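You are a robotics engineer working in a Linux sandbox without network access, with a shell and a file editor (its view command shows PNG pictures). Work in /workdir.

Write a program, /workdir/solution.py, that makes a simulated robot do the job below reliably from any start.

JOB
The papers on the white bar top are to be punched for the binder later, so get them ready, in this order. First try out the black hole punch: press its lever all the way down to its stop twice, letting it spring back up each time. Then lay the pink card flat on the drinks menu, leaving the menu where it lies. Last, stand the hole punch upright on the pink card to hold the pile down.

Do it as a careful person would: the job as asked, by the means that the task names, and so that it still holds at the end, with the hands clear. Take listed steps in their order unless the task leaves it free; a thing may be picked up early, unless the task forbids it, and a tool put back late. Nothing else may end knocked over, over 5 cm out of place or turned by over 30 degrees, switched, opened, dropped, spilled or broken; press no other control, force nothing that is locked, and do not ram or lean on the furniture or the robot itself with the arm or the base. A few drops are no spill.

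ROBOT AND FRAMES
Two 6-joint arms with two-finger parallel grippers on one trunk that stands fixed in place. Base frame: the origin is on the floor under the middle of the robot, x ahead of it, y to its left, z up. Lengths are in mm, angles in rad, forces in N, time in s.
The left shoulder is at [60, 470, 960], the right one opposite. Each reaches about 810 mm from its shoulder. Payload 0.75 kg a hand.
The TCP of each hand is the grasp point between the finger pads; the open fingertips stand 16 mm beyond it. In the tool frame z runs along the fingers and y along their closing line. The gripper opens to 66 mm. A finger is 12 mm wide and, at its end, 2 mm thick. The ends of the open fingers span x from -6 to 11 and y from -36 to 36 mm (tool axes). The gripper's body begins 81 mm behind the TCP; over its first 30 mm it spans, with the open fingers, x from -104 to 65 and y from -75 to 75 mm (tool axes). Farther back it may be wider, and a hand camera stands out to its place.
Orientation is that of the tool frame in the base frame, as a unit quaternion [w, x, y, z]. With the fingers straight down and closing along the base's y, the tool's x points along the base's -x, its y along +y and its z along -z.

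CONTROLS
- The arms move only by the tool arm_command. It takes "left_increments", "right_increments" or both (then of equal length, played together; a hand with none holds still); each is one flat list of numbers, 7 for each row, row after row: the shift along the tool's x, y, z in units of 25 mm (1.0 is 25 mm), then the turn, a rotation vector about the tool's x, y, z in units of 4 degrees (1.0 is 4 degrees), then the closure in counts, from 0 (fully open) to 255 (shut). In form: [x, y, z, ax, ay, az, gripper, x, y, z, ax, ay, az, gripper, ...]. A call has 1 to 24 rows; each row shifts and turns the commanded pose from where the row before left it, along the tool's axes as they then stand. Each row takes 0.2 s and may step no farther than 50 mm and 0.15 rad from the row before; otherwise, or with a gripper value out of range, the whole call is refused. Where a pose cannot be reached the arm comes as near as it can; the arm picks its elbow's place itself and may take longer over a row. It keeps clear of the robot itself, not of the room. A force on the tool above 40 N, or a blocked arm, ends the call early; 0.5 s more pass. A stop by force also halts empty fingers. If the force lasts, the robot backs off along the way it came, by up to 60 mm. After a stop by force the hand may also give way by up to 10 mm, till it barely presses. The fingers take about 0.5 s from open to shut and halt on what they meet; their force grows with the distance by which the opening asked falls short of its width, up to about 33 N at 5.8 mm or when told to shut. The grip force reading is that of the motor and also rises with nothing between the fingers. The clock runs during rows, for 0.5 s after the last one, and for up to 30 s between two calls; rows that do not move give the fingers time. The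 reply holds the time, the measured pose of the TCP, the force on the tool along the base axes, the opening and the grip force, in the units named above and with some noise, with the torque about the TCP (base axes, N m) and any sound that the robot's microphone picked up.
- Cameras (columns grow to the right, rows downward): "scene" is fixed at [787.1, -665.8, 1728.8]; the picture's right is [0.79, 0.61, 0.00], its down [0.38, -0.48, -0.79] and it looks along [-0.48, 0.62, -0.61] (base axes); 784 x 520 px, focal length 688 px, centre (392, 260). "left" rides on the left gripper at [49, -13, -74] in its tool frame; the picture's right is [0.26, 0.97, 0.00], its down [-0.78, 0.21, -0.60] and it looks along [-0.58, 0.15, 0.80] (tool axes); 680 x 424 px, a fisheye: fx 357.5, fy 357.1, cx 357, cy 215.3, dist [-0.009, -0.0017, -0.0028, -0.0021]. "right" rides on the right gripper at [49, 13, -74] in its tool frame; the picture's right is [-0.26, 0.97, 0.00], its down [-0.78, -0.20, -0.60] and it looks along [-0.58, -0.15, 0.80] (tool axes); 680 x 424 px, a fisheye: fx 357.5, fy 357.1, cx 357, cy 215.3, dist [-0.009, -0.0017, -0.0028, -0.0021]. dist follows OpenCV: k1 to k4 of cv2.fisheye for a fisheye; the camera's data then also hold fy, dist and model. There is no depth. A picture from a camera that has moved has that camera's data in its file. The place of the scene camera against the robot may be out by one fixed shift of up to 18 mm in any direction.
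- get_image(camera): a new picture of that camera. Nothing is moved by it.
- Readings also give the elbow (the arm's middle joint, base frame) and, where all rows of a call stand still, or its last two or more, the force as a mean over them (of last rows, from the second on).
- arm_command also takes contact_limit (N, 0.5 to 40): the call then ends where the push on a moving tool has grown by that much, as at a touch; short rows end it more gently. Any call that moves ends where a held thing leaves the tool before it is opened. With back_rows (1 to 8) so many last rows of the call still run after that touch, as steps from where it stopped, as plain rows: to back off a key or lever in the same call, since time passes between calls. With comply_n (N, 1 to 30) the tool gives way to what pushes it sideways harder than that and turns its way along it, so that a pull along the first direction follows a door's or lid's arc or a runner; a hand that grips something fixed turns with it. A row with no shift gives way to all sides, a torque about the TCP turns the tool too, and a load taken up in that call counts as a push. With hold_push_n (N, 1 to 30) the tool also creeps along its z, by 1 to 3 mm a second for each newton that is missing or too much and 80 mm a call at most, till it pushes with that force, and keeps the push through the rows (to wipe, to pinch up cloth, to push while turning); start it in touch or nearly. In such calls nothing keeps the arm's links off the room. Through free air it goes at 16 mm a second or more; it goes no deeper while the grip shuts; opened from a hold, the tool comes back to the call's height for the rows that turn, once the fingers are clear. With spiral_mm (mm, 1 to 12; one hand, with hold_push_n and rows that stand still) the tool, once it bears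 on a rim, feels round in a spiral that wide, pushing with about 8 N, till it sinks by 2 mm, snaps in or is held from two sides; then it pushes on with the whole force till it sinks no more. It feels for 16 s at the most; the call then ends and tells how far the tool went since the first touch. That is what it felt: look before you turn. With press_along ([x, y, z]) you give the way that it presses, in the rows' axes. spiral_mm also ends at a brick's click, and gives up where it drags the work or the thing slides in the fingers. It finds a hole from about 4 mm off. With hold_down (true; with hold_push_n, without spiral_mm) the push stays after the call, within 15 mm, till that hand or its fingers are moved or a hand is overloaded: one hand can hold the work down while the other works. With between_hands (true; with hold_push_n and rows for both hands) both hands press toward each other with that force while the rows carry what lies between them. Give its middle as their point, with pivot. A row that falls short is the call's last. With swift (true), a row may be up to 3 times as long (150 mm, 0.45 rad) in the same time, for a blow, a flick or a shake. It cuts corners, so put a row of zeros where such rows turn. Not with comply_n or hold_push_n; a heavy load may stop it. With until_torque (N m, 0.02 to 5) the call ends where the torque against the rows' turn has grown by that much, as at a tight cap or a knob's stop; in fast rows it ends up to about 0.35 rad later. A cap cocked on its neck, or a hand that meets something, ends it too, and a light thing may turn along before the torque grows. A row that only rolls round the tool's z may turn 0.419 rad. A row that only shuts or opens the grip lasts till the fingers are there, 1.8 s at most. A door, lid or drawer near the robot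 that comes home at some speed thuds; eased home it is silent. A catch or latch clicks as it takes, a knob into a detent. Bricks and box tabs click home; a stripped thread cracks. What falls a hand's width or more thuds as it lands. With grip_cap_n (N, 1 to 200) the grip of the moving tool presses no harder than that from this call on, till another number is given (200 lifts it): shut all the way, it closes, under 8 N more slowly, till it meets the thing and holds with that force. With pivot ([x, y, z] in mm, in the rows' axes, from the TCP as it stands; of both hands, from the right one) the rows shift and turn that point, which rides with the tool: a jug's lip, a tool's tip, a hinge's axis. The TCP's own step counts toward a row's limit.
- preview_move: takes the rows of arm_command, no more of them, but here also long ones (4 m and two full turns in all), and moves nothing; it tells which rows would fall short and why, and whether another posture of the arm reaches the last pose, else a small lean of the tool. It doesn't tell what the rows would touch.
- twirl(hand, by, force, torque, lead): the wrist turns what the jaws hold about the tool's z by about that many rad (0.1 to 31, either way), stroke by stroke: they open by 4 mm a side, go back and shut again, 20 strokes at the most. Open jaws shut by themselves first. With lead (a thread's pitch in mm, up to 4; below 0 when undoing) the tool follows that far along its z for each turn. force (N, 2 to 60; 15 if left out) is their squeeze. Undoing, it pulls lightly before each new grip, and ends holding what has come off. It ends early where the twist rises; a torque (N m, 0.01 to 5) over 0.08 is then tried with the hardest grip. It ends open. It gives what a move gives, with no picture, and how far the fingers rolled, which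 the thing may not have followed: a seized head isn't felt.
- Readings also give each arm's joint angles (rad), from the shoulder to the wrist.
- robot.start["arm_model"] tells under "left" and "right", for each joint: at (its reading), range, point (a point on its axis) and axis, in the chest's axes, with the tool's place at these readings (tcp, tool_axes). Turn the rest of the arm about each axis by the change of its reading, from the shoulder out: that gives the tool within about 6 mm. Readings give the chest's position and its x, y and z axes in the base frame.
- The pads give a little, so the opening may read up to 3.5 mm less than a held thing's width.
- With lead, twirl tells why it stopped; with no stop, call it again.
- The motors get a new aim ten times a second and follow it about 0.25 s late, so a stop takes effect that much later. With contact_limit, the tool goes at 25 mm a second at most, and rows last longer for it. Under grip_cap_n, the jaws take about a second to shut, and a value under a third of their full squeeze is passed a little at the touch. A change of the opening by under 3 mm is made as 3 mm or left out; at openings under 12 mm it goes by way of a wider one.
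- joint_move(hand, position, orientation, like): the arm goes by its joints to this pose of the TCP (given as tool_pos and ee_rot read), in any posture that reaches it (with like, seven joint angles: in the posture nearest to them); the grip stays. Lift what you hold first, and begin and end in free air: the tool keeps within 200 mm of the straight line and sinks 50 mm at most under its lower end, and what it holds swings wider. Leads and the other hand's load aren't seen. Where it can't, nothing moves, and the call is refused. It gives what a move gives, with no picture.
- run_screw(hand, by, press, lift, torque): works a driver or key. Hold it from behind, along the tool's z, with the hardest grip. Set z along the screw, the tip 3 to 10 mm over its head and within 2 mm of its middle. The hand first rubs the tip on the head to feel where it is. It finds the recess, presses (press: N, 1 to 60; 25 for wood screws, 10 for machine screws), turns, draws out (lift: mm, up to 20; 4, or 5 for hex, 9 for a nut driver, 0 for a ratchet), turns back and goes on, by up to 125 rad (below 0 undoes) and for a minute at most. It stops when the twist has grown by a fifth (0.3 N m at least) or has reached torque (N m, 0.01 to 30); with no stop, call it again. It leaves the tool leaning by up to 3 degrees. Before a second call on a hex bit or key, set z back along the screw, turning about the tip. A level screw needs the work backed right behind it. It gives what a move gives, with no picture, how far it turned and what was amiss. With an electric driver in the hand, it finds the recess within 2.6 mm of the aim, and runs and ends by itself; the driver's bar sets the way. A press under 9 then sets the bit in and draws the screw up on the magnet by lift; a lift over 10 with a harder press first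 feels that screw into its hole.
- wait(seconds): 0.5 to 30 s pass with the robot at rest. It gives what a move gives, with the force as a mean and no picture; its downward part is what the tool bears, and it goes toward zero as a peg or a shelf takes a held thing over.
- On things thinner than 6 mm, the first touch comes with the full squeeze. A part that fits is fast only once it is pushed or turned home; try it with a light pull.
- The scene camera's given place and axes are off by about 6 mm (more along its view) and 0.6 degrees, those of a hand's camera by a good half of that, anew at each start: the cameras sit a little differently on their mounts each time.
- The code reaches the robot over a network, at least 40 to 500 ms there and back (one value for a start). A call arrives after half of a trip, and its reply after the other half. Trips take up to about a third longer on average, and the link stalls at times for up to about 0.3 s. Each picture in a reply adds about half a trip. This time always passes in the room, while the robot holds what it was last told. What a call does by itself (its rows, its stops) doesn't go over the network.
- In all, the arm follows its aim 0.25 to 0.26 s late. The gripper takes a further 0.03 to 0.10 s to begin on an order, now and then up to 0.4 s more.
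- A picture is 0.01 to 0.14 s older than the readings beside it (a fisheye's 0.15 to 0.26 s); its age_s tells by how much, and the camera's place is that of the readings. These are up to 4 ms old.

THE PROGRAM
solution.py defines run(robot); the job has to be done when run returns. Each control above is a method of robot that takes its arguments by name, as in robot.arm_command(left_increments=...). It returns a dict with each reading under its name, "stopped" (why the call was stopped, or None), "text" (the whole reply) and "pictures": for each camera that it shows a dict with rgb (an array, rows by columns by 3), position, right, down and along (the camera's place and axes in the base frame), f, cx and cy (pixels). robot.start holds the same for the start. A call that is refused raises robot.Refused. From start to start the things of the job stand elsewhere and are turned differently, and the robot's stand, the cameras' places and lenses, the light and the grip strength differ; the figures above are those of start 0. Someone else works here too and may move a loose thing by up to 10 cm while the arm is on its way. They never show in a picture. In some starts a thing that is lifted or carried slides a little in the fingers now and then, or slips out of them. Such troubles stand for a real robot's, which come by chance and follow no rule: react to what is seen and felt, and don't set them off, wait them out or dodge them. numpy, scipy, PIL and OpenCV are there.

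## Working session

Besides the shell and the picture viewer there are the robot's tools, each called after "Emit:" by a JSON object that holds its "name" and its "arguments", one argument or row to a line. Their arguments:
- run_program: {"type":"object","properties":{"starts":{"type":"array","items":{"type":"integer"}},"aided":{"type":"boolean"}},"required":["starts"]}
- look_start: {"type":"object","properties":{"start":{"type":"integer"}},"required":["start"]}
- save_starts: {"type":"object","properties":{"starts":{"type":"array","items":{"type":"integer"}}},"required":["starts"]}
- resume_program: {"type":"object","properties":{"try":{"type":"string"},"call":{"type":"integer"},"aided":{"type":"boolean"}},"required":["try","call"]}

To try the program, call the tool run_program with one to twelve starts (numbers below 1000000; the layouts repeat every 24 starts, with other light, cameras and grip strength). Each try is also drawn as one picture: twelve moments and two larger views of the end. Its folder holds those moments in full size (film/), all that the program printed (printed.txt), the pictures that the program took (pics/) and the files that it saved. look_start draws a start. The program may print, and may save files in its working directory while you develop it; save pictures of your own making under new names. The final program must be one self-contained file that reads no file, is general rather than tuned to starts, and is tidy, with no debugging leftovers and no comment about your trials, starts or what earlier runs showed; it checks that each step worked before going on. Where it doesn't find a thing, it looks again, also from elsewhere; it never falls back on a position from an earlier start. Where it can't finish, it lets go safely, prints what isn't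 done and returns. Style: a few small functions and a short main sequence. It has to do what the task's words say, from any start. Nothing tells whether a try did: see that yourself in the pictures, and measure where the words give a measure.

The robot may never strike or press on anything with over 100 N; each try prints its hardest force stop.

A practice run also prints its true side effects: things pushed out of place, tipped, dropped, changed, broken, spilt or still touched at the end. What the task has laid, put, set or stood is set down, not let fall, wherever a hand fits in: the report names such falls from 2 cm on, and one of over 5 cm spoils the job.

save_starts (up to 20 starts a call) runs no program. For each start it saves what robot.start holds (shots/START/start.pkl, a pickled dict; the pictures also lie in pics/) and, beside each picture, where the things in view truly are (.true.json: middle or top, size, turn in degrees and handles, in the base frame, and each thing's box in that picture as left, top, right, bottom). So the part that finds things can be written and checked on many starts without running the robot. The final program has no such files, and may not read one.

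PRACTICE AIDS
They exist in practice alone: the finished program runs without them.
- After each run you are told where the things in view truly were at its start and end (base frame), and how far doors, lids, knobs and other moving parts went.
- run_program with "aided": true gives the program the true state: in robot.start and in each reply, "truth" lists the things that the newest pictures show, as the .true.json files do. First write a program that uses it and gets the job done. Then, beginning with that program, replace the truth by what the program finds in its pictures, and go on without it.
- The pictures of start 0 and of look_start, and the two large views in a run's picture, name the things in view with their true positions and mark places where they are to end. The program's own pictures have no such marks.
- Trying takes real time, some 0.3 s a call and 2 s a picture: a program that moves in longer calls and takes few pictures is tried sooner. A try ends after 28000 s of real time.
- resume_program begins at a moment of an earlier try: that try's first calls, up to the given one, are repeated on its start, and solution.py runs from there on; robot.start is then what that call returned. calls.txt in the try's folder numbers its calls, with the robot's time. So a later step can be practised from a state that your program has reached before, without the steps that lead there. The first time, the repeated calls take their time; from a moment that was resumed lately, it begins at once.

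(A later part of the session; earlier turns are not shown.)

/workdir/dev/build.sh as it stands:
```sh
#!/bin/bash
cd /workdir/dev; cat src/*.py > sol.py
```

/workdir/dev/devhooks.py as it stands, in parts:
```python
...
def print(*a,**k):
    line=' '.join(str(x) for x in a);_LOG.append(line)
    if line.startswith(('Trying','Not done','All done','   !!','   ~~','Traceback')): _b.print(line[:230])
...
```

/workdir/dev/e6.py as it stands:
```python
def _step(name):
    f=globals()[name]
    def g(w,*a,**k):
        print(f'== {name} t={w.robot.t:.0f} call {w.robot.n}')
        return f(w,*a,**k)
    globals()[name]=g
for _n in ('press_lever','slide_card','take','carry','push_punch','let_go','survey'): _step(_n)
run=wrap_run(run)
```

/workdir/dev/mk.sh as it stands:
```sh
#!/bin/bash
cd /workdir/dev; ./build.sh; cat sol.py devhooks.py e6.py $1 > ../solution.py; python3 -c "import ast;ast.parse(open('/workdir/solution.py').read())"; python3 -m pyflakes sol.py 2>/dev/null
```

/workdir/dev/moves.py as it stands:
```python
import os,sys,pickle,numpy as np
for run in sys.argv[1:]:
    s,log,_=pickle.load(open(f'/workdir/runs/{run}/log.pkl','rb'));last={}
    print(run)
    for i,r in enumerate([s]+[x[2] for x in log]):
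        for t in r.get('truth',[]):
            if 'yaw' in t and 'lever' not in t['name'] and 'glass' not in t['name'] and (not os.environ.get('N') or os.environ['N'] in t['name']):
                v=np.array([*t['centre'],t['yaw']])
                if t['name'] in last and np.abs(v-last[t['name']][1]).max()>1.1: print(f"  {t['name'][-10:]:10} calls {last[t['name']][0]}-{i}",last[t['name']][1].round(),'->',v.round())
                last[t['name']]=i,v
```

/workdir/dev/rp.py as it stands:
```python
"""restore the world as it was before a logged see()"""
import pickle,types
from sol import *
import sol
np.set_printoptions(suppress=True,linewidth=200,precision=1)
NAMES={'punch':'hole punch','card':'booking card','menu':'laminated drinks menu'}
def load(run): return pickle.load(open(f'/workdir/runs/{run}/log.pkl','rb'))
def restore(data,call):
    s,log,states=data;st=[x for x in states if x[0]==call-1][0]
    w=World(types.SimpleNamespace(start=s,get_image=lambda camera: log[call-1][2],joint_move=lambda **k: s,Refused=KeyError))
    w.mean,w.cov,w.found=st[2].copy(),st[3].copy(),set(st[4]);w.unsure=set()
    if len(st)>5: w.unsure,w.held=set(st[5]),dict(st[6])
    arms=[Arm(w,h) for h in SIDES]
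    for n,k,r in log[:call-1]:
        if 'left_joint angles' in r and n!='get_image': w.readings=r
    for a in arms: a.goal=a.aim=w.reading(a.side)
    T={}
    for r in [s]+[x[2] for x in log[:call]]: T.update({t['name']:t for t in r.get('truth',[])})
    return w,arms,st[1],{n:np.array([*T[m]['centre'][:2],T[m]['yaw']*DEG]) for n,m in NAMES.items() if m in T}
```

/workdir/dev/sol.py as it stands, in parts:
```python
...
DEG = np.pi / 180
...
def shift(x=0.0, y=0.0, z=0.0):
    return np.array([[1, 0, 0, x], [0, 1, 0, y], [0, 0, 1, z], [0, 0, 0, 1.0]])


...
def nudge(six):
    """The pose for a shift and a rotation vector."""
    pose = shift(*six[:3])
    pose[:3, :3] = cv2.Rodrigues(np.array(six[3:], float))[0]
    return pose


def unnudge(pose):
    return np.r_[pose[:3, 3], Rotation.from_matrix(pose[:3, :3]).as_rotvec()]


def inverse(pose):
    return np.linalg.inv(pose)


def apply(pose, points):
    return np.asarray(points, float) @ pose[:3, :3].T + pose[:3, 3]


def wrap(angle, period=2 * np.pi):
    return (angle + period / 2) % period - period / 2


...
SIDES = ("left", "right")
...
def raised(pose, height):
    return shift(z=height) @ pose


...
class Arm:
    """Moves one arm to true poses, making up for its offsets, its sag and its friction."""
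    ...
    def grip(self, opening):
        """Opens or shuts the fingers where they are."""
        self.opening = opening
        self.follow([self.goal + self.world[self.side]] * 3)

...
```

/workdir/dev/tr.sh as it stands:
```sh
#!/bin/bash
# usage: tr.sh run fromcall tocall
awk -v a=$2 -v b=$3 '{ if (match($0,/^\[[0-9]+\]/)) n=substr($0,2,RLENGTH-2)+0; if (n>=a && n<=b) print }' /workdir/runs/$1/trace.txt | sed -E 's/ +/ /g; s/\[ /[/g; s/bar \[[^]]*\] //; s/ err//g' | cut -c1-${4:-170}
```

```bash
cd /workdir/dev; export OMP_NUM_THREADS=1; for s in 47 41 37 35 42 26; do N=card python3 moves.py 017_start$s | awk '/1036\. .*1036\./ || /start/' | sed -E 's/ +/ /g; s/oking card calls//'; grep "==" ../runs/017_start$s/trace.txt | awk '{printf "%s@%s ", $2,$5} END {print ""}'; done; ./tr.sh 017_start35 25 50 190
```

```text
017_start47
  86-87 [ 427. -440. 1036. -175.] -> [ 368. -440. 1036. -178.]
  98-99 [ 368. -440. 1036. -178.] -> [ 353. -441. 1036. -177.]
survey@2 press_lever@25 press_lever@54 slide_card@76 slide_card@89 take@109 carry@112 push_punch@123 take@150 carry@155 
017_start41
  79-80 [ 619. -206. 1036. -6.] -> [ 460. -207. 1036. -6.]
  80-81 [ 460. -207. 1036. -6.] -> [ 410. -206. 1036. -6.]
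  94-95 [ 410. -206. 1036. -6.] -> [ 371. -200. 1036. -8.]
  104-105 [ 371. -200. 1036. -8.] -> [ 357. -199. 1036. -8.]
survey@2 press_lever@23 press_lever@44 slide_card@68 slide_card@84 slide_card@97 take@115 carry@120 push_punch@128 push_punch@141 take@165 carry@174 
017_start37
  80-81 [ 597. -218. 1036. -66.] -> [ 527. -222. 1036. -83.]
  94-95 [ 527. -222. 1036. -83.] -> [ 457. -228. 1036. -86.]
  106-107 [ 457. -228. 1036. -86.] -> [ 385. -223. 1036. -95.]
  118-119 [ 385. -223. 1036. -95.] -> [ 344. -221. 1036. -94.]
survey@2 press_lever@25 press_lever@49 slide_card@69 slide_card@83 slide_card@97 slide_card@109 take@130 carry@134 take@155 carry@159 
017_start35
  68-69 [ 460. -336. 1036. 155.] -> [ 392. -330. 1036. 164.]
  78-79 [ 392. -330. 1036. 164.] -> [ 364. -330. 1036. 169.]
survey@2 press_lever@25 press_lever@42 slide_card@60 slide_card@71 take@89 carry@92 take@111 carry@115 
017_start42
  77-78 [ 516. -125. 1036. -140.] -> [ 462. -148. 1036. -140.]
  97-98 [ 462. -148. 1036. -140.] -> [ 432. -153. 1036. -147.]
  119-120 [ 432. -153. 1036. -147.] -> [ 415. -153. 1036. -153.]
survey@2 press_lever@24 press_lever@41 slide_card@58 slide_card@80 slide_card@100 take@129 carry@132 take@155 carry@163 
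017_start26
  73-74 [ 464. -237. 1036. 60.] -> [ 403. -221. 1036. 64.]
  83-84 [ 403. -221. 1036. 64.] -> [ 372. -216. 1036. 69.]
  93-94 [ 372. -216. 1036. 69.] -> [ 351. -213. 1036. 73.]
survey@2 press_lever@25 press_lever@44 slide_card@65 slide_card@76 slide_card@86 take@103 carry@106 push_punch@116 push_punch@129 take@150 carry@158 
[25] t=62 travel r tip [267.6 -469. 138.4] miss [0.1 -0. 1.1] dq [0. 0.1 -0.3 -0. 0.2 0. ] F [10.3, 1.7, 11.5] w 66.0 0.1
== press_lever t=62 call 25
[26] t=66 travel l tip [386.1 193.9 136.9] miss [0.8 1. 0.2] dq [-0.1 0.4 -0.7 -0.1 0.7 -0.2] F [-11.0, 11.1, -11.2] w 0.0 26.0
[27] t=66 see l p punch [4.1 -4. 0.4] card [-1.7 -3.2 0.2] menu [1.4 -2.7 -0.8] lev 1035.0
[28] t=66 see s cp punch [3.4 -3.4 0.4] card [-2. -2.6 0.2] menu [0.8 -2.9 -0.9] lev 1035.3
[29] t=69 line l tip [395. 183.4 78. ] miss [-0.8 -0.3 0.6] dq [0.1 0. -0.2 -0. 0.3 -0.2] F [0.4, -2.3, 8.1] w 0.0 25.5
[30] t=69 see l p punch [2.6 -3. 0.5] card [-2.4 -2.5 0.3] menu [0.3 -2.8 -0.8] lev 1035.6
[31] t=69 see s cp punch [2.4 -3.1 0.4] card [-2.4 -2.3 0.3] menu [0.2 -2.9 -0.8] lev 1035.7
[32] t=71 line l tip [396. 176.4 57.9] miss [0.3 -0.1 6.6] dq [-0.2 -0.3 -0.7 0.3 0.3 -0.3] F [5.7, -4.4, 18.1] w 0.0 25.4
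[33] t=72 line l tip [396.6 176.3 58. ] miss [1. -0.2 10.7] dq [-0.2 -0.7 -0.8 0.2 0. -0.2] F [9.3, -6.5, 18.3] w 0.0 26.0
[34] t=72 line l tip [396.1 176.1 58. ] miss [0.4 -0.4 14.6] dq [-0.1 -1.2 -0.7 0.1 -0.3 -0.2] F [10.3, -7.5, 20.5] w 0.0 25.4
[35] t=73 line l tip [396.2 176. 58.2] miss [0.5 -0.5 18.8] dq [-0.1 -1.3 -1.3 0.1 0.2 -0.2] F [10.8, -8.0, 19.4] w 0.0 26.2
[36] t=74 line l tip [395.9 175.7 56.6] miss [0.2 -0.8 21.3] dq [0.2 -1.7 -1.1 -0.3 -0.2 0.1] F [12.2, -8.7, 20.4] w 0.0 25.5
[37] t=75 line l tip [396.4 175.2 54.9] miss [0.7 -1.2 23.6] dq [0.2 -1.8 -1.3 -0.3 -0.3 0.2] F [10.6, -10.7, 21.2] w 0.0 25.8
[38] t=76 line l tip [396.1 175.4 54.6] miss [0.5 -1.1 27.2] dq [0.2 -2.1 -1.6 -0.3 -0.1 0.2] F [11.1, -8.7, 24.0] w 0.0 26.0
[39] t=76 line l tip [396. 175.5 54.8] miss [0.3 -1. 31.5] dq [0.2 -2.6 -1.5 -0.3 -0.4 0.1] F [10.7, -8.4, 28.1] w 0.0 26.3
[40] t=80 line l tip [382.6 194.2 134.3] miss [-0.9 0.5 -1.4] dq [-0. -0.2 0.5 0.1 -0.1 -0.3] F [-12.3, 9.6, -14.3] w 0.0 25.4
[41] t=80 see l p punch [3.6 -4.5 0.4] card [-2.5 -2.2 0.3] menu [0.1 -2.9 -0.8] lev 1035.8
[42] t=80 see s cp punch [2.1 -3. 0.3] card [-2.6 -2. 0.3] menu [-0.1 -3. -0.8] lev 1035.9
== press_lever t=80 call 42
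[43] t=82 travel l tip [382.6 193.9 136.9] miss [-0.6 0.2 0.2] dq [0.1 -0.1 0.1 -0.1 -0. 0.2] F [-11.3, 11.4, -14.2] w 0.0 25.9
[44] t=82 see l p punch [2. -3.2 0.3] card [-2.6 -1.9 0.3] menu [-0.2 -3. -0.8] lev 1036.1
[45] t=82 see s cp punch [1.9 -3.2 0.3] card [-2.7 -1.7 0.3] menu [-0.2 -3.1 -0.8] lev 1036.1
[46] t=85 line l tip [393.8 186. 78. ] miss [-0.3 2. 0.2] dq [-0.2 -0.2 0.1 0.2 0.3 -0.3] F [2.6, -2.9, 8.1] w 0.0 25.4
[48] t=86 see l p punch [1.2 -2.8 0.5] card [-2.9 -1.7 0.3] menu [-0.5 -2.9 -0.8] lev 1036.5
[49] t=86 see s cp punch [1.2 -2.9 0.5] card [-2.9 -1.6 0.4] menu [-0.6 -3. -0.8] lev 1036.5
[50] t=88 line l tip [394.6 176.2 57.8] miss [0.2 -0.5 6.1] dq [-0. -0.5 -0.3 0.1 -0.1 -0.2] F [4.9, -4.4, 17.2] w 0.0 25.4
```

```bash
cd /workdir/dev; export OMP_NUM_THREADS=1; N=punch python3 moves.py 017_start35 017_start42 017_start47 017_start26 017_start37 017_start41| grep -E "start|1054\. .*1054\." | sed -E 's/ +/ /g'; ./tr.sh 017_start42 58 129 150 | grep -v "line\|travel"
```

```text
017_start35
017_start42
017_start47
 hole punch calls 135-136 [ 511. 73. 1054. 95.] -> [ 461. 56. 1054. 129.]
017_start26
 hole punch calls 125-126 [ 516. 301. 1054. 45.] -> [ 555. 327. 1054. 22.]
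 hole punch calls 137-138 [ 555. 327. 1054. 22.] -> [ 611. 341. 1054. -7.]
017_start37
017_start41
 hole punch calls 137-138 [ 454. 131. 1054. 41.] -> [ 505. 162. 1054. 10.]
 hole punch calls 149-150 [ 505. 162. 1054. 10.] -> [ 564. 162. 1054. -19.]
[58] t=91 see s cmp punch [-4.9 -1.2 0.2] card [-1.9 2.1 0.3] menu [-3.7 2.3 0.9] lev 1034.3
== slide_card t=91 call 58
[65] t=102 see r m punch [-5.2 -1.8 0.2] card [-2.3 1.4 0.3] menu [-4.1 1.6 0.9] lev 1034.4
[66] t=102 see s mp punch [-5.2 -1.7 0.2] card [-2.4 1.5 0.3] menu [-4.1 1.7 0.9] lev 1034.4
[68] t=108 see r ce punch [-5.2 -1.9 0.2] card [-2.5 1.4 0.3] menu [-4.1 1.6 0.9] lev 1034.8
[70] t=114 see r m punch [-5.2 -1.9 0.2] card [-2.4 1.3 0.3] menu [-4.1 1.5 0.9] lev 1034.9
[71] t=114 see s mp punch [-5.2 -1.9 0.2] card [-2.4 1.3 0.3] menu [-4.1 1.5 0.9] lev 1034.9
[75] t=118 see r c punch [-4.9 -1.5 0.2] card [-1.9 1.8 0.3] menu [-3.7 2.1 0.9] lev 1034.9
[76] t=118 see s mp punch [-4.9 -1.5 0.2] card [-1.9 1.8 0.3] menu [-3.7 2.1 0.9] lev 1034.9
[80] t=129 see r c punch [-5.3 -1.4 0.2] card [-1.2 2.5 0.2] menu [-4.1 2.1 0.9] lev 1035.3
== slide_card t=129 call 80
[82] t=134 see r punch [-5.3 -1.4 0.2] card [-1.2 2.5 0.2] menu [-4.1 2.1 0.9] lev 1035.3
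[83] t=134 see s mp punch [-5.3 -1.4 0.2] card [-1.2 2.5 0.2] menu [-4.1 2.1 0.9] lev 1035.3
[86] t=142 see r ce punch [-5.2 -1.6 0.2] card [-1.4 2. 0.4] menu [-4. 2. 0.9] lev 1035.5
[91] t=151 see r punch [-5.2 -1.6 0.2] card [-1.4 2. 0.4] menu [-4. 2. 0.9] lev 1035.5
[92] t=151 see s mp punch [-5.2 -1.6 0.2] card [-1.4 2. 0.4] menu [-4. 2. 1.] lev 1035.5
[95] t=155 see r c punch [-5.4 -1.6 0.2] card [-1.7 1.8 0.4] menu [-4.2 1.9 0.9] lev 1035.6
[96] t=155 see s mp punch [-5.4 -1.6 0.2] card [-1.7 1.8 0.4] menu [-4.2 1.9 0.9] lev 1035.6
[100] t=164 see r cm punch [-5.5 -1.5 0.2] card [-1.3 1.1 0.2] menu [-4.3 2. 0.9] lev 1035.9
== slide_card t=164 call 100
[105] t=172 see r punch [-5.5 -1.5 0.2] card [-1.3 1.1 0.2] menu [-4.3 2. 0.9] lev 1035.9
[106] t=172 see s mp punch [-5.5 -1.4 0.2] card [-1.3 1.1 0.2] menu [-4.3 2. 1. ] lev 1035.9
[108] t=178 see r cm punch [-5.5 -1.4 0.2] card [-1.3 1.3 0.2] menu [-4.3 2.1 1. ] lev 1036.2
[113] t=185 see r punch [-5.5 -1.4 0.2] card [-1.3 1.3 0.2] menu [-4.3 2.1 1. ] lev 1036.2
[114] t=185 see s mp punch [-5.5 -1.4 0.2] card [-1.3 1.3 0.2] menu [-4.3 2.1 1. ] lev 1036.2
[117] t=189 see r c punch [-5.5 -1.2 0.2] card [-1.2 1.2 0.2] menu [-4.3 2.3 1. ] lev 1036.3
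[118] t=189 see s mp punch [-5.5 -1.2 0.2] card [-1.2 1.2 0.2] menu [-4.3 2.3 1. ] lev 1036.3
[122] t=198 see r cm punch [-5.7 -1.2 0.2] card [-1.2 0.6 0.6] menu [-4.5 2.2 1. ] lev 1036.6
[125] t=209 see r punch [-5.7 -1.2 0.2] card [-1.2 0.6 0.6] menu [-4.5 2.2 1. ] lev 1036.6
[126] t=209 see s cmp punch [-5.5 -1.4 0.3] card [-2.2 0.4 0.5] menu [-4.3 2.2 1. ] lev 1036.6
[128] t=211 see r punch [-5.5 -1.4 0.3] card [-2.2 0.4 0.5] menu [-4.3 2.2 1. ] lev 1036.6
[129] t=211 see s cmp punch [-5.5 -1.4 0.3] card [-2.1 0.5 0.6] menu [-4.3 2.2 1. ] lev 1036.6
== take t=211 call 129
```

View /workdir/runs/017_start42/film.png

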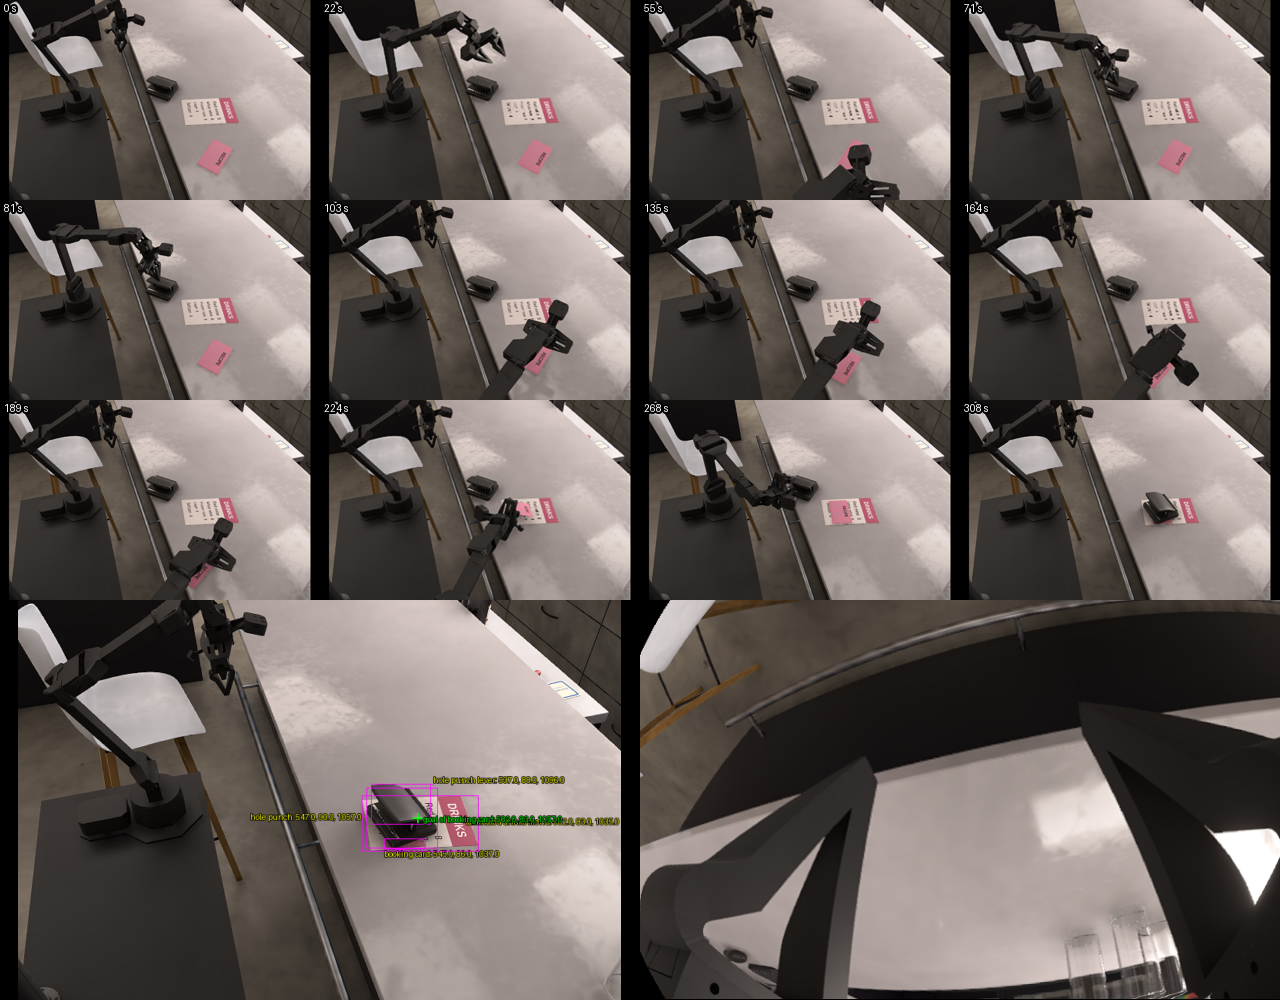

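```bash
cd /workdir/dev; cat > e12.py <<'EOF'
import os as _os
_rng=np.random.default_rng(int.from_bytes(_os.urandom(4),'little'));_done=set()
_att=Arm.attempt
def _att2(a,*poses,**k):
    w=a.world;n=next(iter(w.held),None)
    if n and n not in _done and len(poses)==2 and 'step' not in k:
        _done.add(n);f=_rng.uniform(.25,1);p=poses[0]@nudge(unnudge(inverse(poses[0])@poses[1])*f)
        _att(a,poses[0],p);print(f'   !! inject drop of {n} at f={f:.2f} call {w.robot.n}')
        a.grip(20 if n=='card' else 30);_att(a,p@shift(z=-45),step=20);a.grip(0)
        _att(a,raised(p@shift(z=-45),15));poses=(raised(poses[1],15),)
    return _att(a,*poses,**k)
Arm.attempt=_att2
EOF
./mk.sh e12.py
```

```text
(no output)
```

Emit:
{"name": "run_program", "arguments": {
  "starts": [24,25,27,28,29,31,34,36],
  "aided": true
}}

```text
start 24: the program ran to its end; ended at 402 s after 195 calls; force stops 0; side effects: none; picture: runs/018_start24/film.png
truly, at the start (base frame, mm): hole punch lever middle [518.0, 134.0, 1093.0], turned to -0.0 degrees (shut 0.0, open 16.0); booking card middle [457.0, -283.0, 1036.0], turned -68.0 degrees; laminated drinks menu middle [512.0, -102.0, 1036.0], turned 89.0 degrees; hole punch middle [527.0, 128.0, 1054.0], turned -122.0 degrees; tall glass middle [735.0, -510.0, 1110.0], turned 180.0 degrees
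truly, at the end (base frame, mm): hole punch lever middle [519.0, -97.0, 1096.0], turned to -0.0 degrees (shut 0.0, open 16.0); booking card middle [530.0, -112.0, 1037.0], turned -56.0 degrees; laminated drinks menu middle [510.0, -100.0, 1035.0], turned 89.0 degrees; hole punch middle [526.0, -105.0, 1057.0], turned -137.0 degrees
truly, parts that move: hole punch lever turns from 0 (shut) to 16 (open) degrees: -0 at the start, -0 to 16 on the way, -0 at the end
   !! inject drop of card at f=0.43 call 118
Trying to lay the card on the menu: the card has slipped out.
   !! inject drop of punch at f=0.67 call 155
Trying to stand the punch on the card: the punch has slipped out.
All done.

start 25: the program ran to its end; ended at 289 s after 182 calls; force stops 0; side effects: booking card was let fall 3 cm into its place; picture: runs/018_start25/film.png
truly, at the start (base frame, mm): hole punch lever middle [623.0, 261.0, 1093.0], turned to -0.0 degrees (shut 0.0, open 16.0); booking card middle [451.0, -191.0, 1036.0], turned 22.0 degrees; laminated drinks menu middle [545.0, 31.0, 1036.0], turned -79.0 degrees; hole punch middle [633.0, 265.0, 1054.0], turned -68.0 degrees
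truly, at the end (base frame, mm): hole punch lever middle [623.0, 261.0, 1093.0], turned to -0.0 degrees (shut 0.0, open 16.0); booking card middle [435.0, -94.0, 1037.0], turned 39.0 degrees; laminated drinks menu middle [545.0, 31.0, 1036.0], turned -79.0 degrees; hole punch middle [633.0, 265.0, 1054.0], turned -68.0 degrees
truly, parts that move: hole punch lever turns from 0 (shut) to 16 (open) degrees: -0 at the start, -0 to 16 on the way, -0 at the end
   !! inject drop of card at f=0.52 call 104
Trying to lay the card on the menu: the card has slipped out.
Trying to lay the card on the menu: the right arm was held up (out of reach).
Trying to lay the card on the menu: the right arm was held up (out of reach).
Trying to lay the card on the menu: the right arm was held up (out of reach).
Trying to lay the card on the menu: the right arm was held up (out of reach).
Trying to lay the card on the menu: the right arm was held up (out of reach).
Trying to lay the card on the menu: the right arm was held up (out of reach).
Not done: lay the card on the menu; stand the punch on the card.

start 27: the program ran to its end; ended at 647 s after 292 calls; force stops 0; side effects: none; picture: runs/018_start27/film.png
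truly, at the start (base frame, mm): hole punch lever middle [491.0, 318.0, 1093.0], turned to -0.0 degrees (shut 0.0, open 16.0); booking card middle [471.0, -188.0, 1036.0], turned 20.0 degrees; laminated drinks menu middle [445.0, 48.0, 1036.0], turned 66.0 degrees; hole punch middle [501.0, 314.0, 1054.0], turned -112.0 degrees; tall glass middle [690.0, -322.0, 1110.0], turned 180.0 degrees
truly, at the end (base frame, mm): hole punch lever middle [450.0, 47.0, 1096.0], turned to -0.0 degrees (shut 0.0, open 16.0); booking card middle [452.0, 42.0, 1037.0], turned 68.0 degrees; laminated drinks menu middle [445.0, 48.0, 1035.0], turned 66.0 degrees; hole punch middle [456.0, 39.0, 1057.0], turned -142.0 degrees
truly, parts that move: hole punch lever turns from 0 (shut) to 16 (open) degrees: -0 at the start, -0 to 16 on the way, -0 at the end
   !! inject drop of card at f=0.28 call 110
Trying to lay the card on the menu: the card has slipped out.
   !! inject drop of punch at f=0.25 call 212
Trying to stand the punch on the card: the punch has slipped out.
All done.

start 28: the program ran to its end; ended at 310 s after 168 calls; force stops 0; side effects: none; picture: runs/018_start28/film.png
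truly, at the start (base frame, mm): hole punch lever middle [584.0, 314.0, 1093.0], turned to -0.0 degrees (shut 0.0, open 16.0); booking card middle [396.0, -202.0, 1036.0], turned -148.0 degrees; laminated drinks menu middle [519.0, -41.0, 1036.0], turned -102.0 degrees; hole punch middle [588.0, 304.0, 1054.0], turned -156.0 degrees; tall glass middle [690.0, -354.0, 1110.0], turned 180.0 degrees
truly, at the end (base frame, mm): hole punch lever middle [506.0, -35.0, 1096.0], turned to -0.0 degrees (shut 0.0, open 16.0); booking card middle [508.0, -41.0, 1037.0], turned -143.0 degrees; laminated drinks menu middle [519.0, -41.0, 1035.0], turned -102.0 degrees; hole punch middle [509.0, -45.0, 1057.0], turned -163.0 degrees; tall glass middle [690.0, -354.0, 1110.0], turned 180.0 degrees
truly, parts that move: hole punch lever turns from 0 (shut) to 16 (open) degrees: -0 at the start, -0 to 16 on the way, -0 at the end
   !! inject drop of card at f=0.65 call 98
Trying to lay the card on the menu: the card has slipped out.
   !! inject drop of punch at f=0.61 call 133
Trying to stand the punch on the card: the punch has slipped out.
All done.

start 29: the program ran to its end; ended at 368 s after 185 calls; force stops 0; side effects: none; picture: runs/018_start29/film.png
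truly, at the start (base frame, mm): hole punch lever middle [467.0, 288.0, 1093.0], turned to -0.0 degrees (shut 0.0, open 16.0); booking card middle [419.0, -277.0, 1036.0], turned 109.0 degrees; laminated drinks menu middle [432.0, 21.0, 1036.0], turned -80.0 degrees; hole punch middle [460.0, 296.0, 1054.0], turned 40.0 degrees; tall glass middle [690.0, -411.0, 1110.0], turned 180.0 degrees
truly, at the end (base frame, mm): hole punch lever middle [402.0, -12.0, 1096.0], turned to -0.0 degrees (shut 0.0, open 16.0); booking card middle [411.0, -6.0, 1037.0], turned 140.0 degrees; laminated drinks menu middle [429.0, 17.0, 1035.0], turned -79.0 degrees; hole punch middle [410.0, -6.0, 1057.0], turned -49.0 degrees; tall glass middle [690.0, -411.0, 1110.0], turned 180.0 degrees
truly, parts that move: hole punch lever turns from 0 (shut) to 16 (open) degrees: -0 at the start, -0 to 16 on the way, -0 at the end
   !! inject drop of card at f=0.61 call 101
Trying to lay the card on the menu: the card has slipped out.
   !! inject drop of punch at f=0.81 call 150
Trying to stand the punch on the card: the punch has slipped out.
All done.

start 31: the program ran to its end; ended at 291 s after 171 calls; force stops 0; side effects: booking card was let fall 4 cm into its place; picture: runs/018_start31/film.png
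truly, at the start (base frame, mm): hole punch lever middle [514.0, 20.0, 1093.0], turned to -0.0 degrees (shut 0.0, open 16.0); booking card middle [463.0, -351.0, 1036.0], turned -135.0 degrees; laminated drinks menu middle [450.0, -176.0, 1036.0], turned -95.0 degrees; hole punch middle [511.0, 30.0, 1054.0], turned 14.0 degrees; tall glass middle [690.0, -586.0, 1110.0], turned 180.0 degrees
truly, at the end (base frame, mm): hole punch lever middle [443.0, -184.0, 1096.0], turned to -0.0 degrees (shut 0.0, open 16.0); booking card middle [437.0, -203.0, 1037.0], turned -163.0 degrees; laminated drinks menu middle [445.0, -194.0, 1035.0], turned -93.0 degrees; hole punch middle [440.0, -174.0, 1057.0], turned 16.0 degrees; tall glass middle [690.0, -586.0, 1110.0], turned 180.0 degrees
truly, parts that move: hole punch lever turns from 0 (shut) to 16 (open) degrees: -0 at the start, -0 to 16 on the way, -0 at the end
   !! inject drop of card at f=0.78 call 103
Trying to lay the card on the menu: the card has slipped out.
   !! inject drop of punch at f=0.67 call 138
Trying to stand the punch on the card: the punch has slipped out.
All done.

start 34: the program ran to its end; ended at 316 s after 176 calls; force stops 0; side effects: none; picture: runs/018_start34/film.png
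truly, at the start (base frame, mm): hole punch lever middle [533.0, 199.0, 1093.0], turned to -0.0 degrees (shut 0.0, open 16.0); booking card middle [513.0, -340.0, 1036.0], turned 117.0 degrees; laminated drinks menu middle [557.0, -125.0, 1036.0], turned 91.0 degrees; hole punch middle [533.0, 209.0, 1054.0], turned -2.0 degrees
truly, at the end (base frame, mm): hole punch lever middle [485.0, -189.0, 1096.0], turned to -0.0 degrees (shut 0.0, open 16.0); booking card middle [530.0, -207.0, 1037.0], turned 151.0 degrees; laminated drinks menu middle [537.0, -151.0, 1035.0], turned 90.0 degrees; hole punch middle [491.0, -181.0, 1057.0], turned -36.0 degrees
truly, parts that move: hole punch lever turns from 0 (shut) to 16 (open) degrees: -0 at the start, -0 to 16 on the way, -0 at the end
   !! inject drop of card at f=0.86 call 111
Trying to lay the card on the menu: the card has slipped out.
   !! inject drop of punch at f=0.75 call 162
Trying to stand the punch on the card: the punch has slipped out.
Trying to lay the card on the menu: no way to get at the card.
Trying to lay the card on the menu: no way to get at the card.
Trying to lay the card on the menu: no way to get at the card.
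Trying to lay the card on the menu: no way to get at the card.
Trying to lay the card on the menu: no way to get at the card.
Not done: lay the card on the menu; stand the punch on the card.

start 36: the program ran to its end; ended at 430 s after 219 calls; force stops 0; side effects: none; picture: runs/018_start36/film.png
truly, at the start (base frame, mm): hole punch lever middle [498.0, 285.0, 1093.0], turned to -0.0 degrees (shut 0.0, open 16.0); booking card middle [396.0, -234.0, 1036.0], turned -157.0 degrees; laminated drinks menu middle [472.0, -43.0, 1036.0], turned -82.0 degrees; hole punch middle [508.0, 284.0, 1054.0], turned -95.0 degrees
truly, at the end (base frame, mm): hole punch lever middle [457.0, -40.0, 1096.0], turned to -0.0 degrees (shut 0.0, open 16.0); booking card middle [466.0, -47.0, 1037.0], turned -149.0 degrees; laminated drinks menu middle [472.0, -43.0, 1035.0], turned -82.0 degrees; hole punch middle [465.0, -46.0, 1057.0], turned -129.0 degrees
truly, parts that move: hole punch lever turns from 0 (shut) to 16 (open) degrees: -0 at the start, -0 to 16 on the way, -0 at the end
   !! inject drop of card at f=0.55 call 98
Trying to lay the card on the menu: the card has slipped out.
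   !! inject drop of punch at f=0.29 call 134
Trying to stand the punch on the card: the punch has slipped out.
All done.
```

```bash
cd /workdir/dev; export OMP_NUM_THREADS=1; ./tr.sh 018_start25 100 128 190; python3 moves.py 018_start25 | tail -12 | sed -E 's/ +/ /g'
```

```text
[100] t=164 see s cmp punch [-3.1 4.9 -0.1] card [2.9 2.9 0.7] menu [-0.1 4.8 0.2] lev 1037.9
== take t=164 call 100
[101] t=166 line r tip [329.3 -193.8 -0.2] miss [0.4 -1.1 -0.9] dq [-0.1 -0.1 -0.2 0.7 -0.2 -0.4] F [-5.4, -10.1, 1.7] w 36.0 0.1
[102] t=167 grip r tip [329.9 -192.5 -0. ] miss [1. 0.2 -0.7] dq [-0.2 0. -0.2 0.3 -0.3 -0.4] F [-3.1, -7.2, 3.0] w 1.3 29.1
[103] t=171 line r tip [339.4 -192.6 59.2] miss [0.4 -0.1 -0.9] dq [-0.1 0.1 0. 0.1 -0.1 0.3] F [-0.6, 0.3, -7.7] w 1.3 29.4
== carry t=171 call 103
[104] t=174 line r tip [426.7 -85.4 59.6] miss [0.5 -1. -1.5] dq [-0.1 0.1 -0.1 0.4 0.3 -0.1] F [-8.4, -11.6, -4.0] w 1.3 28.7
 !! inject drop of card at f=0.52 call 104
[105] t=176 grip r tip [427.5 -84.7 60.4] miss [1.3 -0.4 -0.7] dq [-0.2 0.1 -0.2 0.5 -0.1 -0.7] F [-5.6, -3.9, -1.5] w 20.3 0.0
[106] t=177 line r tip [388. -96.1 76.6] miss [1. 0.8 -2.8] dq [-0.1 0.4 -0.2 0.4 -0.1 -0.2] F [8.9, 13.0, 2.7] w 20.3 0.1
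[107] t=178 grip r tip [386.6 -96.6 76.4] miss [-0.4 0.3 -3. ] dq [0. 0.1 0.2 0. -0.1 0.1] F [8.3, 12.9, 2.2] w 0.0 21.0
[108] t=180 line r tip [387.2 -96.1 91.7] miss [0.2 0.8 -2.7] dq [0. 0.3 -0. 0.1 0.1 0.1] F [1.1, 0.9, -7.8] w 0.0 21.0
[109] t=184 line r tip [505.5 14.7 73.6] miss [-0.1 -0.7 -2.5] dq [0. 0.1 0.2 -0.2 0.2 0.4] F [-12.0, -14.2, -4.7] w 0.0 21.3
Trying to lay the card on the menu: the card has slipped out.
== let_go t=184 call 109
[110] t=185 grip r tip [506.2 15. 74.9] miss [0.6 -0.4 -1.2] dq [-0.1 0.1 0. 0.5 -0. -0.4] F [-11.4, -12.9, -3.5] w 14.1 0.1
[111] t=187 line r tip [460.9 -14.7 96.3] miss [1.1 -0.1 -4.2] dq [-0.1 0.3 0.1 0.3 -0.1 -0.3] F [11.6, 14.1, 3.5] w 14.1 0.0
[113] t=194 travel r tip [277.3 -475.2 138.4] miss [-1. 0. -0.4] dq [0.3 -0.2 0.2 -0.3 0. -0. ] F [7.8, 0.5, 6.6] w 65.9 0.1
[114] t=194 see s cmp punch [-3.1 4.9 -0.1] card [2.7 4. 1.1] menu [-0.1 4.8 1.2] lev 1037.9
== slide_card t=194 call 114
[115] t=198 travel r tip [413.6 -85.1 67.8] miss [0.1 0.7 -3.4] dq [-0. 0.2 0.3 0.2 -0.3 0.1] F [-9.6, -10.7, -7.0] w 0.0 22.1
[117] t=199 see r cm punch [-3.1 4.9 -0.1] card [2.8 3.9 1.3] menu [0. 4.9 1.2] lev 1038.1
[118] t=199 see s mp punch [-3.1 4.9 -0.1] card [2.8 3.9 1.3] menu [0. 4.9 1.2] lev 1038.1
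[119] t=202 line r tip [422.3 -73.9 10.6] miss [-1.5 0.6 1.2] dq [0.1 -0.2 0.1 0.2 -0. -0.5] F [1.7, 0.8, 6.9] w 0.0 22.0
[120] t=202 see r cm punch [-3.3 4.9 -0.1] card [3. 4.1 1.2] menu [-0.2 4.9 1.2] lev 1038.3
[121] t=202 see s mp punch [-3.3 4.8 -0.1] card [3. 4.1 1.2] menu [-0.2 4.9 1.2] lev 1038.3
[122] t=203 line r tip [423.9 -71.8 2.1] miss [-0. 2.5 10.9] dq [0.1 -0.6 -0.7 0.4 -0. -0.4] F [5.1, 5.2, 16.1] w 0.0 22.2
[122] t=203 line r tip [423.9 -71.8 2.1] miss [-0. 2.5 10.9] dq [0.1 -0.6 -0.7 0.4 -0. -0.4] F [5.1, 5.2, 16.1] w 0.0 22.2
Trying to lay the card on the menu: the right arm was held up (out of reach).
== let_go t=203 call 122
[123] t=205 line r tip [400. -101.9 38.3] miss [0.7 -0.1 -0.1] dq [0.1 -0. 0.1 -0.5 -0.2 0.4] F [11.3, 11.5, 3.2] w 0.0 22.4
[124] t=209 travel r tip [277.3 -474.8 136.4] miss [-1.2 0.3 -2.4] dq [-0.1 -0.4 0.8 0.2 -0.4 0.1] F [7.0, 2.2, 3.6] w 65.9 0.1
[125] t=209 see s cmp punch [-3.3 4.8 -0.1] card [2.5 4.1 0.3] menu [-0.2 4.9 0.2] lev 1038.3
== slide_card t=209 call 125
[126] t=214 travel r tip [411.8 -88.5 69.3] miss [0.6 0.2 -1.9] dq [-0.1 0.1 0.2 0.3 -0.2 -0.3] F [-9.0, -10.1, -5.3] w 0.0 21.2
[128] t=214 see r cm punch [-3.3 4.8 -0.1] card [2.6 4. 0.3] menu [-0.2 4.8 0.2] lev 1038.5
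 oking card calls 104-105 [ 462. -77. 1078. 42.] -> [ 463. -77. 1067. 42.]
 oking card calls 105-106 [ 463. -77. 1067. 42.] -> [ 448. -78. 1037. 38.]
 oking card calls 121-122 [ 448. -78. 1037. 38.] -> [ 450. -76. 1037. 38.]
 oking card calls 122-123 [ 450. -76. 1037. 38.] -> [ 446. -81. 1037. 39.]
 oking card calls 132-133 [ 446. -81. 1037. 39.] -> [ 447. -79. 1037. 38.]
 oking card calls 133-134 [ 447. -79. 1037. 38.] -> [ 443. -84. 1037. 38.]
 oking card calls 144-145 [ 444. -83. 1037. 39.] -> [ 440. -87. 1037. 39.]
 oking card calls 154-155 [ 440. -87. 1037. 39.] -> [ 442. -85. 1037. 39.]
 oking card calls 155-156 [ 442. -85. 1037. 39.] -> [ 439. -89. 1037. 39.]
 oking card calls 168-169 [ 440. -88. 1037. 39.] -> [ 437. -91. 1037. 39.]
 oking card calls 178-179 [ 437. -91. 1037. 39.] -> [ 438. -89. 1037. 39.]
 oking card calls 179-180 [ 438. -89. 1037. 39.] -> [ 435. -94. 1037. 39.]
```

```bash
cd /workdir/dev; export OMP_NUM_THREADS=1; for r in 34 31 29; do for n in card menu punch; do N=$n python3 moves.py 018_start$r | sed -E 's/ +/ /g' | awk '{split($0,a,"calls "); split(a[2],b,"-"); if (b[1]>100 || NF==1) print}' ; done;  grep "==" ../runs/018_start$r/trace.txt | awk '{printf "%s@%s ", $2,$5} END {print ""}'; done
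```

```text
018_start34
 oking card calls 107-108 [ 359. -341. 1036. 120.] -> [ 359. -341. 1039. 120.]
 oking card calls 108-109 [ 359. -341. 1039. 120.] -> [ 365. -340. 1082. 117.]
 oking card calls 109-110 [ 365. -340. 1082. 117.] -> [ 533. -170. 1081. 141.]
 oking card calls 110-111 [ 533. -170. 1081. 141.] -> [ 548. -155. 1080. 143.]
 oking card calls 111-112 [ 548. -155. 1080. 143.] -> [ 548. -150. 1065. 152.]
 oking card calls 112-113 [ 548. -150. 1065. 152.] -> [ 542. -150. 1037. 145.]
 oking card calls 162-163 [ 542. -150. 1037. 145.] -> [ 549. -180. 1037. 151.]
 oking card calls 164-165 [ 549. -181. 1037. 151.] -> [ 530. -207. 1037. 151.]
018_start34
 rinks menu calls 162-163 [ 557. -125. 1036. 91.] -> [ 557. -123. 1035. 90.]
 rinks menu calls 164-165 [ 557. -124. 1036. 90.] -> [ 537. -151. 1035. 90.]
018_start34
 hole punch calls 129-130 [ 532. 211. 1054. -2.] -> [ 524. 126. 1054. -11.]
 hole punch calls 140-141 [ 524. 126. 1054. -11.] -> [ 504. 39. 1054. -16.]
 hole punch calls 158-159 [ 504. 39. 1054. -17.] -> [ 503. 41. 1078. -16.]
 hole punch calls 159-160 [ 503. 41. 1078. -16.] -> [ 505. 38. 1079. -17.]
 hole punch calls 160-161 [ 505. 38. 1079. -17.] -> [ 504. 38. 1086. -17.]
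 hole punch calls 161-162 [ 504. 38. 1086. -17.] -> [ 532. -105. 1091. -22.]
 hole punch calls 162-163 [ 532. -105. 1091. -22.] -> [ 529. -114. 1075. -33.]
 hole punch calls 163-164 [ 529. -114. 1075. -33.] -> [ 520. -141. 1076. -35.]
 hole punch calls 164-165 [ 520. -141. 1076. -35.] -> [ 491. -181. 1057. -36.]
survey@2 press_lever@24 press_lever@49 slide_card@75 slide_card@88 take@106 carry@109 let_go@116 push_punch@120 push_punch@133 take@155 carry@161 let_go@167 slide_card@171 let_go@171 slide_card@172 let_go@172 slide_card@173 let_go@173 slide_card@174 let_go@174 slide_card@175 let_go@175 
018_start31
 oking card calls 101-102 [ 371. -351. 1043. -134.] -> [ 376. -355. 1086. -133.]
 oking card calls 102-103 [ 376. -355. 1086. -133.] -> [ 429. -218. 1084. -160.]
 oking card calls 103-104 [ 429. -218. 1084. -160.] -> [ 423. -217. 1037. -164.]
 oking card calls 120-121 [ 424. -216. 1037. -164.] -> [ 440. -177. 1037. -165.]
 oking card calls 139-140 [ 440. -177. 1037. -165.] -> [ 437. -198. 1037. -163.]
 oking card calls 140-141 [ 437. -198. 1037. -163.] -> [ 439. -203. 1037. -163.]
 oking card calls 157-158 [ 439. -203. 1037. -163.] -> [ 437. -205. 1037. -163.]
 oking card calls 161-162 [ 437. -205. 1037. -163.] -> [ 437. -203. 1037. -163.]
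018_start31
 rinks menu calls 139-140 [ 450. -176. 1036. -95.] -> [ 447. -198. 1036. -94.]
 rinks menu calls 140-141 [ 447. -198. 1036. -94.] -> [ 445. -194. 1035. -93.]
018_start31
 hole punch calls 134-135 [ 549. -39. 1054. 11.] -> [ 549. -38. 1080. 11.]
 hole punch calls 135-136 [ 549. -38. 1080. 11.] -> [ 548. -39. 1084. 11.]
 hole punch calls 136-137 [ 548. -39. 1084. 11.] -> [ 550. -38. 1086. 11.]
 hole punch calls 137-138 [ 550. -38. 1086. 11.] -> [ 481. -132. 1090. 13.]
 hole punch calls 138-139 [ 481. -132. 1090. 13.] -> [ 479. -146. 1071. 11.]
 hole punch calls 139-140 [ 479. -146. 1071. 11.] -> [ 473. -172. 1075. 18.]
 hole punch calls 140-141 [ 473. -172. 1075. 18.] -> [ 478. -187. 1057. 18.]
 hole punch calls 157-158 [ 478. -187. 1057. 18.] -> [ 478. -187. 1081. 18.]
 hole punch calls 158-159 [ 478. -187. 1081. 18.] -> [ 477. -189. 1086. 19.]
 hole punch calls 159-160 [ 477. -189. 1086. 19.] -> [ 441. -176. 1089. 16.]
 hole punch calls 161-162 [ 440. -176. 1089. 16.] -> [ 440. -174. 1057. 16.]
survey@2 press_lever@24 press_lever@49 slide_card@68 slide_card@79 take@99 carry@102 let_go@108 slide_card@112 take@132 carry@137 let_go@143 take@154 carry@159 
018_start29
 oking card calls 101-102 [ 404. -94. 1080. 139.] -> [ 403. -93. 1065. 149.]
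 oking card calls 102-103 [ 403. -93. 1065. 149.] -> [ 396. -94. 1037. 142.]
 oking card calls 119-120 [ 397. -93. 1037. 141.] -> [ 424. 17. 1037. 141.]
 oking card calls 152-153 [ 424. 16. 1037. 140.] -> [ 410. -6. 1037. 141.]
 oking card calls 177-178 [ 409. -7. 1037. 140.] -> [ 411. -6. 1038. 140.]
018_start29
 rinks menu calls 152-153 [ 432. 20. 1036. -80.] -> [ 429. 17. 1035. -79.]
018_start29
 hole punch calls 129-130 [ 459. 297. 1054. 40.] -> [ 506. 324. 1054. 13.]
 hole punch calls 146-147 [ 506. 325. 1054. 12.] -> [ 503. 319. 1078. 11.]
 hole punch calls 147-148 [ 503. 319. 1078. 11.] -> [ 504. 321. 1086. 11.]
 hole punch calls 148-149 [ 504. 321. 1086. 11.] -> [ 443. 94. 1089. -27.]
 hole punch calls 149-150 [ 443. 94. 1089. -27.] -> [ 437. 74. 1090. -31.]
 hole punch calls 150-151 [ 437. 74. 1090. -31.] -> [ 427. 63. 1076. -36.]
 hole punch calls 151-152 [ 427. 63. 1076. -36.] -> [ 393. 60. 1077. -32.]
 hole punch calls 152-153 [ 393. 60. 1077. -32.] -> [ 371. 26. 1057. -33.]
 hole punch calls 172-173 [ 370. 25. 1058. -33.] -> [ 369. 27. 1076. -33.]
 hole punch calls 173-174 [ 369. 27. 1076. -33.] -> [ 372. 26. 1087. -33.]
 hole punch calls 174-175 [ 372. 26. 1087. -33.] -> [ 410. -7. 1094. -49.]
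 hole punch calls 175-176 [ 410. -7. 1094. -49.] -> [ 410. -6. 1091. -49.]
 hole punch calls 177-178 [ 410. -6. 1091. -49.] -> [ 410. -6. 1058. -49.]
survey@2 press_lever@26 press_lever@45 slide_card@65 slide_card@79 take@97 carry@100 let_go@106 slide_card@111 push_punch@123 take@142 carry@148 let_go@155 take@168 carry@174 
```

```bash
cd /workdir/dev; export OMP_NUM_THREADS=1; cat > an20.py <<'EOF'
import os,sys
from rp import *
for run in sorted(os.listdir('/workdir/runs')):
    if run[:3] not in sys.argv[1:] or not os.path.exists(f'/workdir/runs/{run}/log.pkl'): continue
    s,log,st=load(run);out=[]
    for name,(lo,hi),z in (('booking card',(.3,6),1060),('hole punch',(4,16),1070)):
        rel=[]
        for i,(n,k,r) in enumerate(log):
            T=[t for t in r.get('truth',[]) if t['name']==name]
            if not T or n=='get_image' or T[0]['centre'][2]<z: continue
            for h in SIDES:
                if lo<r[h+'_width']<hi and r[h+'_grasp_force']>10:
                    P=shift(*r[h+'_tool_pos']);P[:3,:3]=Rotation.from_quat(np.roll(r[h+'_ee_rot'],-1)).as_matrix()
                    rel.append(np.r_[apply(inverse(P),T[0]['centre']),wrap(T[0]['yaw']*DEG-np.arctan2(P[1,2],P[0,2]))/DEG])
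        if rel: rel=np.array(rel);d=rel-rel[0];d[:,3]=wrap(d[:,3],360);out.append(f'{name[:4]} {len(rel)} {np.abs(d).max(0).round()}')
    print(run,*out)
EOF
python3 an20.py 012 015 017
```

```text
012_start25 book 5 [2. 2. 0. 3.] hole 6 [1. 1. 0. 0.]
012_start26 book 4 [3. 3. 1. 0.] hole 4 [2. 3. 3. 1.]
012_start28 book 4 [1. 7. 4. 2.] hole 5 [1. 1. 2. 0.]
012_start30 book 3 [1. 1. 0. 0.] hole 3 [1. 2. 0. 1.]
012_start32 book 4 [ 6.  2. 10.  3.] hole 5 [3. 2. 2. 1.]
012_start33 book 4 [3. 5. 2. 1.] hole 6 [3. 1. 1. 1.]
012_start35 book 5 [1. 3. 1. 1.] hole 15 [3. 1. 5. 2.]
012_start36 book 4 [3. 2. 2. 1.] hole 5 [5. 1. 2. 1.]
012_start37 book 3 [0. 5. 4. 2.] hole 4 [0. 1. 2. 1.]
012_start38 book 5 [4. 2. 1. 1.] hole 4 [0. 3. 1. 1.]
012_start39 book 5 [ 3. 20.  7.  2.] hole 5 [1. 1. 1. 1.]
012_start40 book 5 [3. 1. 0. 1.] hole 5 [2. 1. 2. 3.]
015_start27 book 5 [2. 8. 0. 2.] hole 6 [5. 2. 1. 0.]
015_start31 book 3 [1. 1. 3. 1.] hole 8 [1. 3. 1. 1.]
015_start34 book 5 [1. 1. 1. 0.] hole 6 [1. 1. 0. 1.]
015_start35 book 6 [2. 4. 1. 1.] hole 4 [8. 5. 3. 1.]
015_start37 book 4 [1. 4. 2. 1.] hole 4 [1. 1. 2. 1.]
015_start41 book 4 [2. 1. 1. 1.] hole 4 [5. 1. 3. 9.]
015_start42 book 5 [3. 3. 5. 2.] hole 3 [6. 2. 0. 0.]
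015_start43 book 5 [ 2. 11.  3.  0.] hole 6 [6. 5. 5. 2.]
015_start44 book 3 [6. 0. 1. 0.] hole 8 [1. 3. 9. 1.]
015_start45 book 4 [1. 0. 1. 0.] hole 4 [1. 2. 1. 0.]
015_start46 book 5 [14.  7.  6.  6.] hole 6 [1. 3. 2. 1.]
015_start47 book 4 [0. 2. 1. 0.] hole 7 [1. 3. 1. 1.]
017_start26 book 4 [1. 3. 3. 2.] hole 4 [1. 4. 4. 0.]
017_start35 book 5 [1. 3. 1. 1.] hole 4 [9. 4. 5. 1.]
017_start37 book 4 [1. 4. 2. 1.] hole 4 [0. 1. 4. 1.]
017_start41 book 3 [2. 2. 1. 1.] hole 6 [1. 1. 1. 2.]
017_start42 book 6 [4. 4. 7. 1.] hole 4 [4. 2. 1. 1.]
017_start47 book 5 [1. 6. 3. 1.] hole 6 [2. 3. 4. 1.]
```

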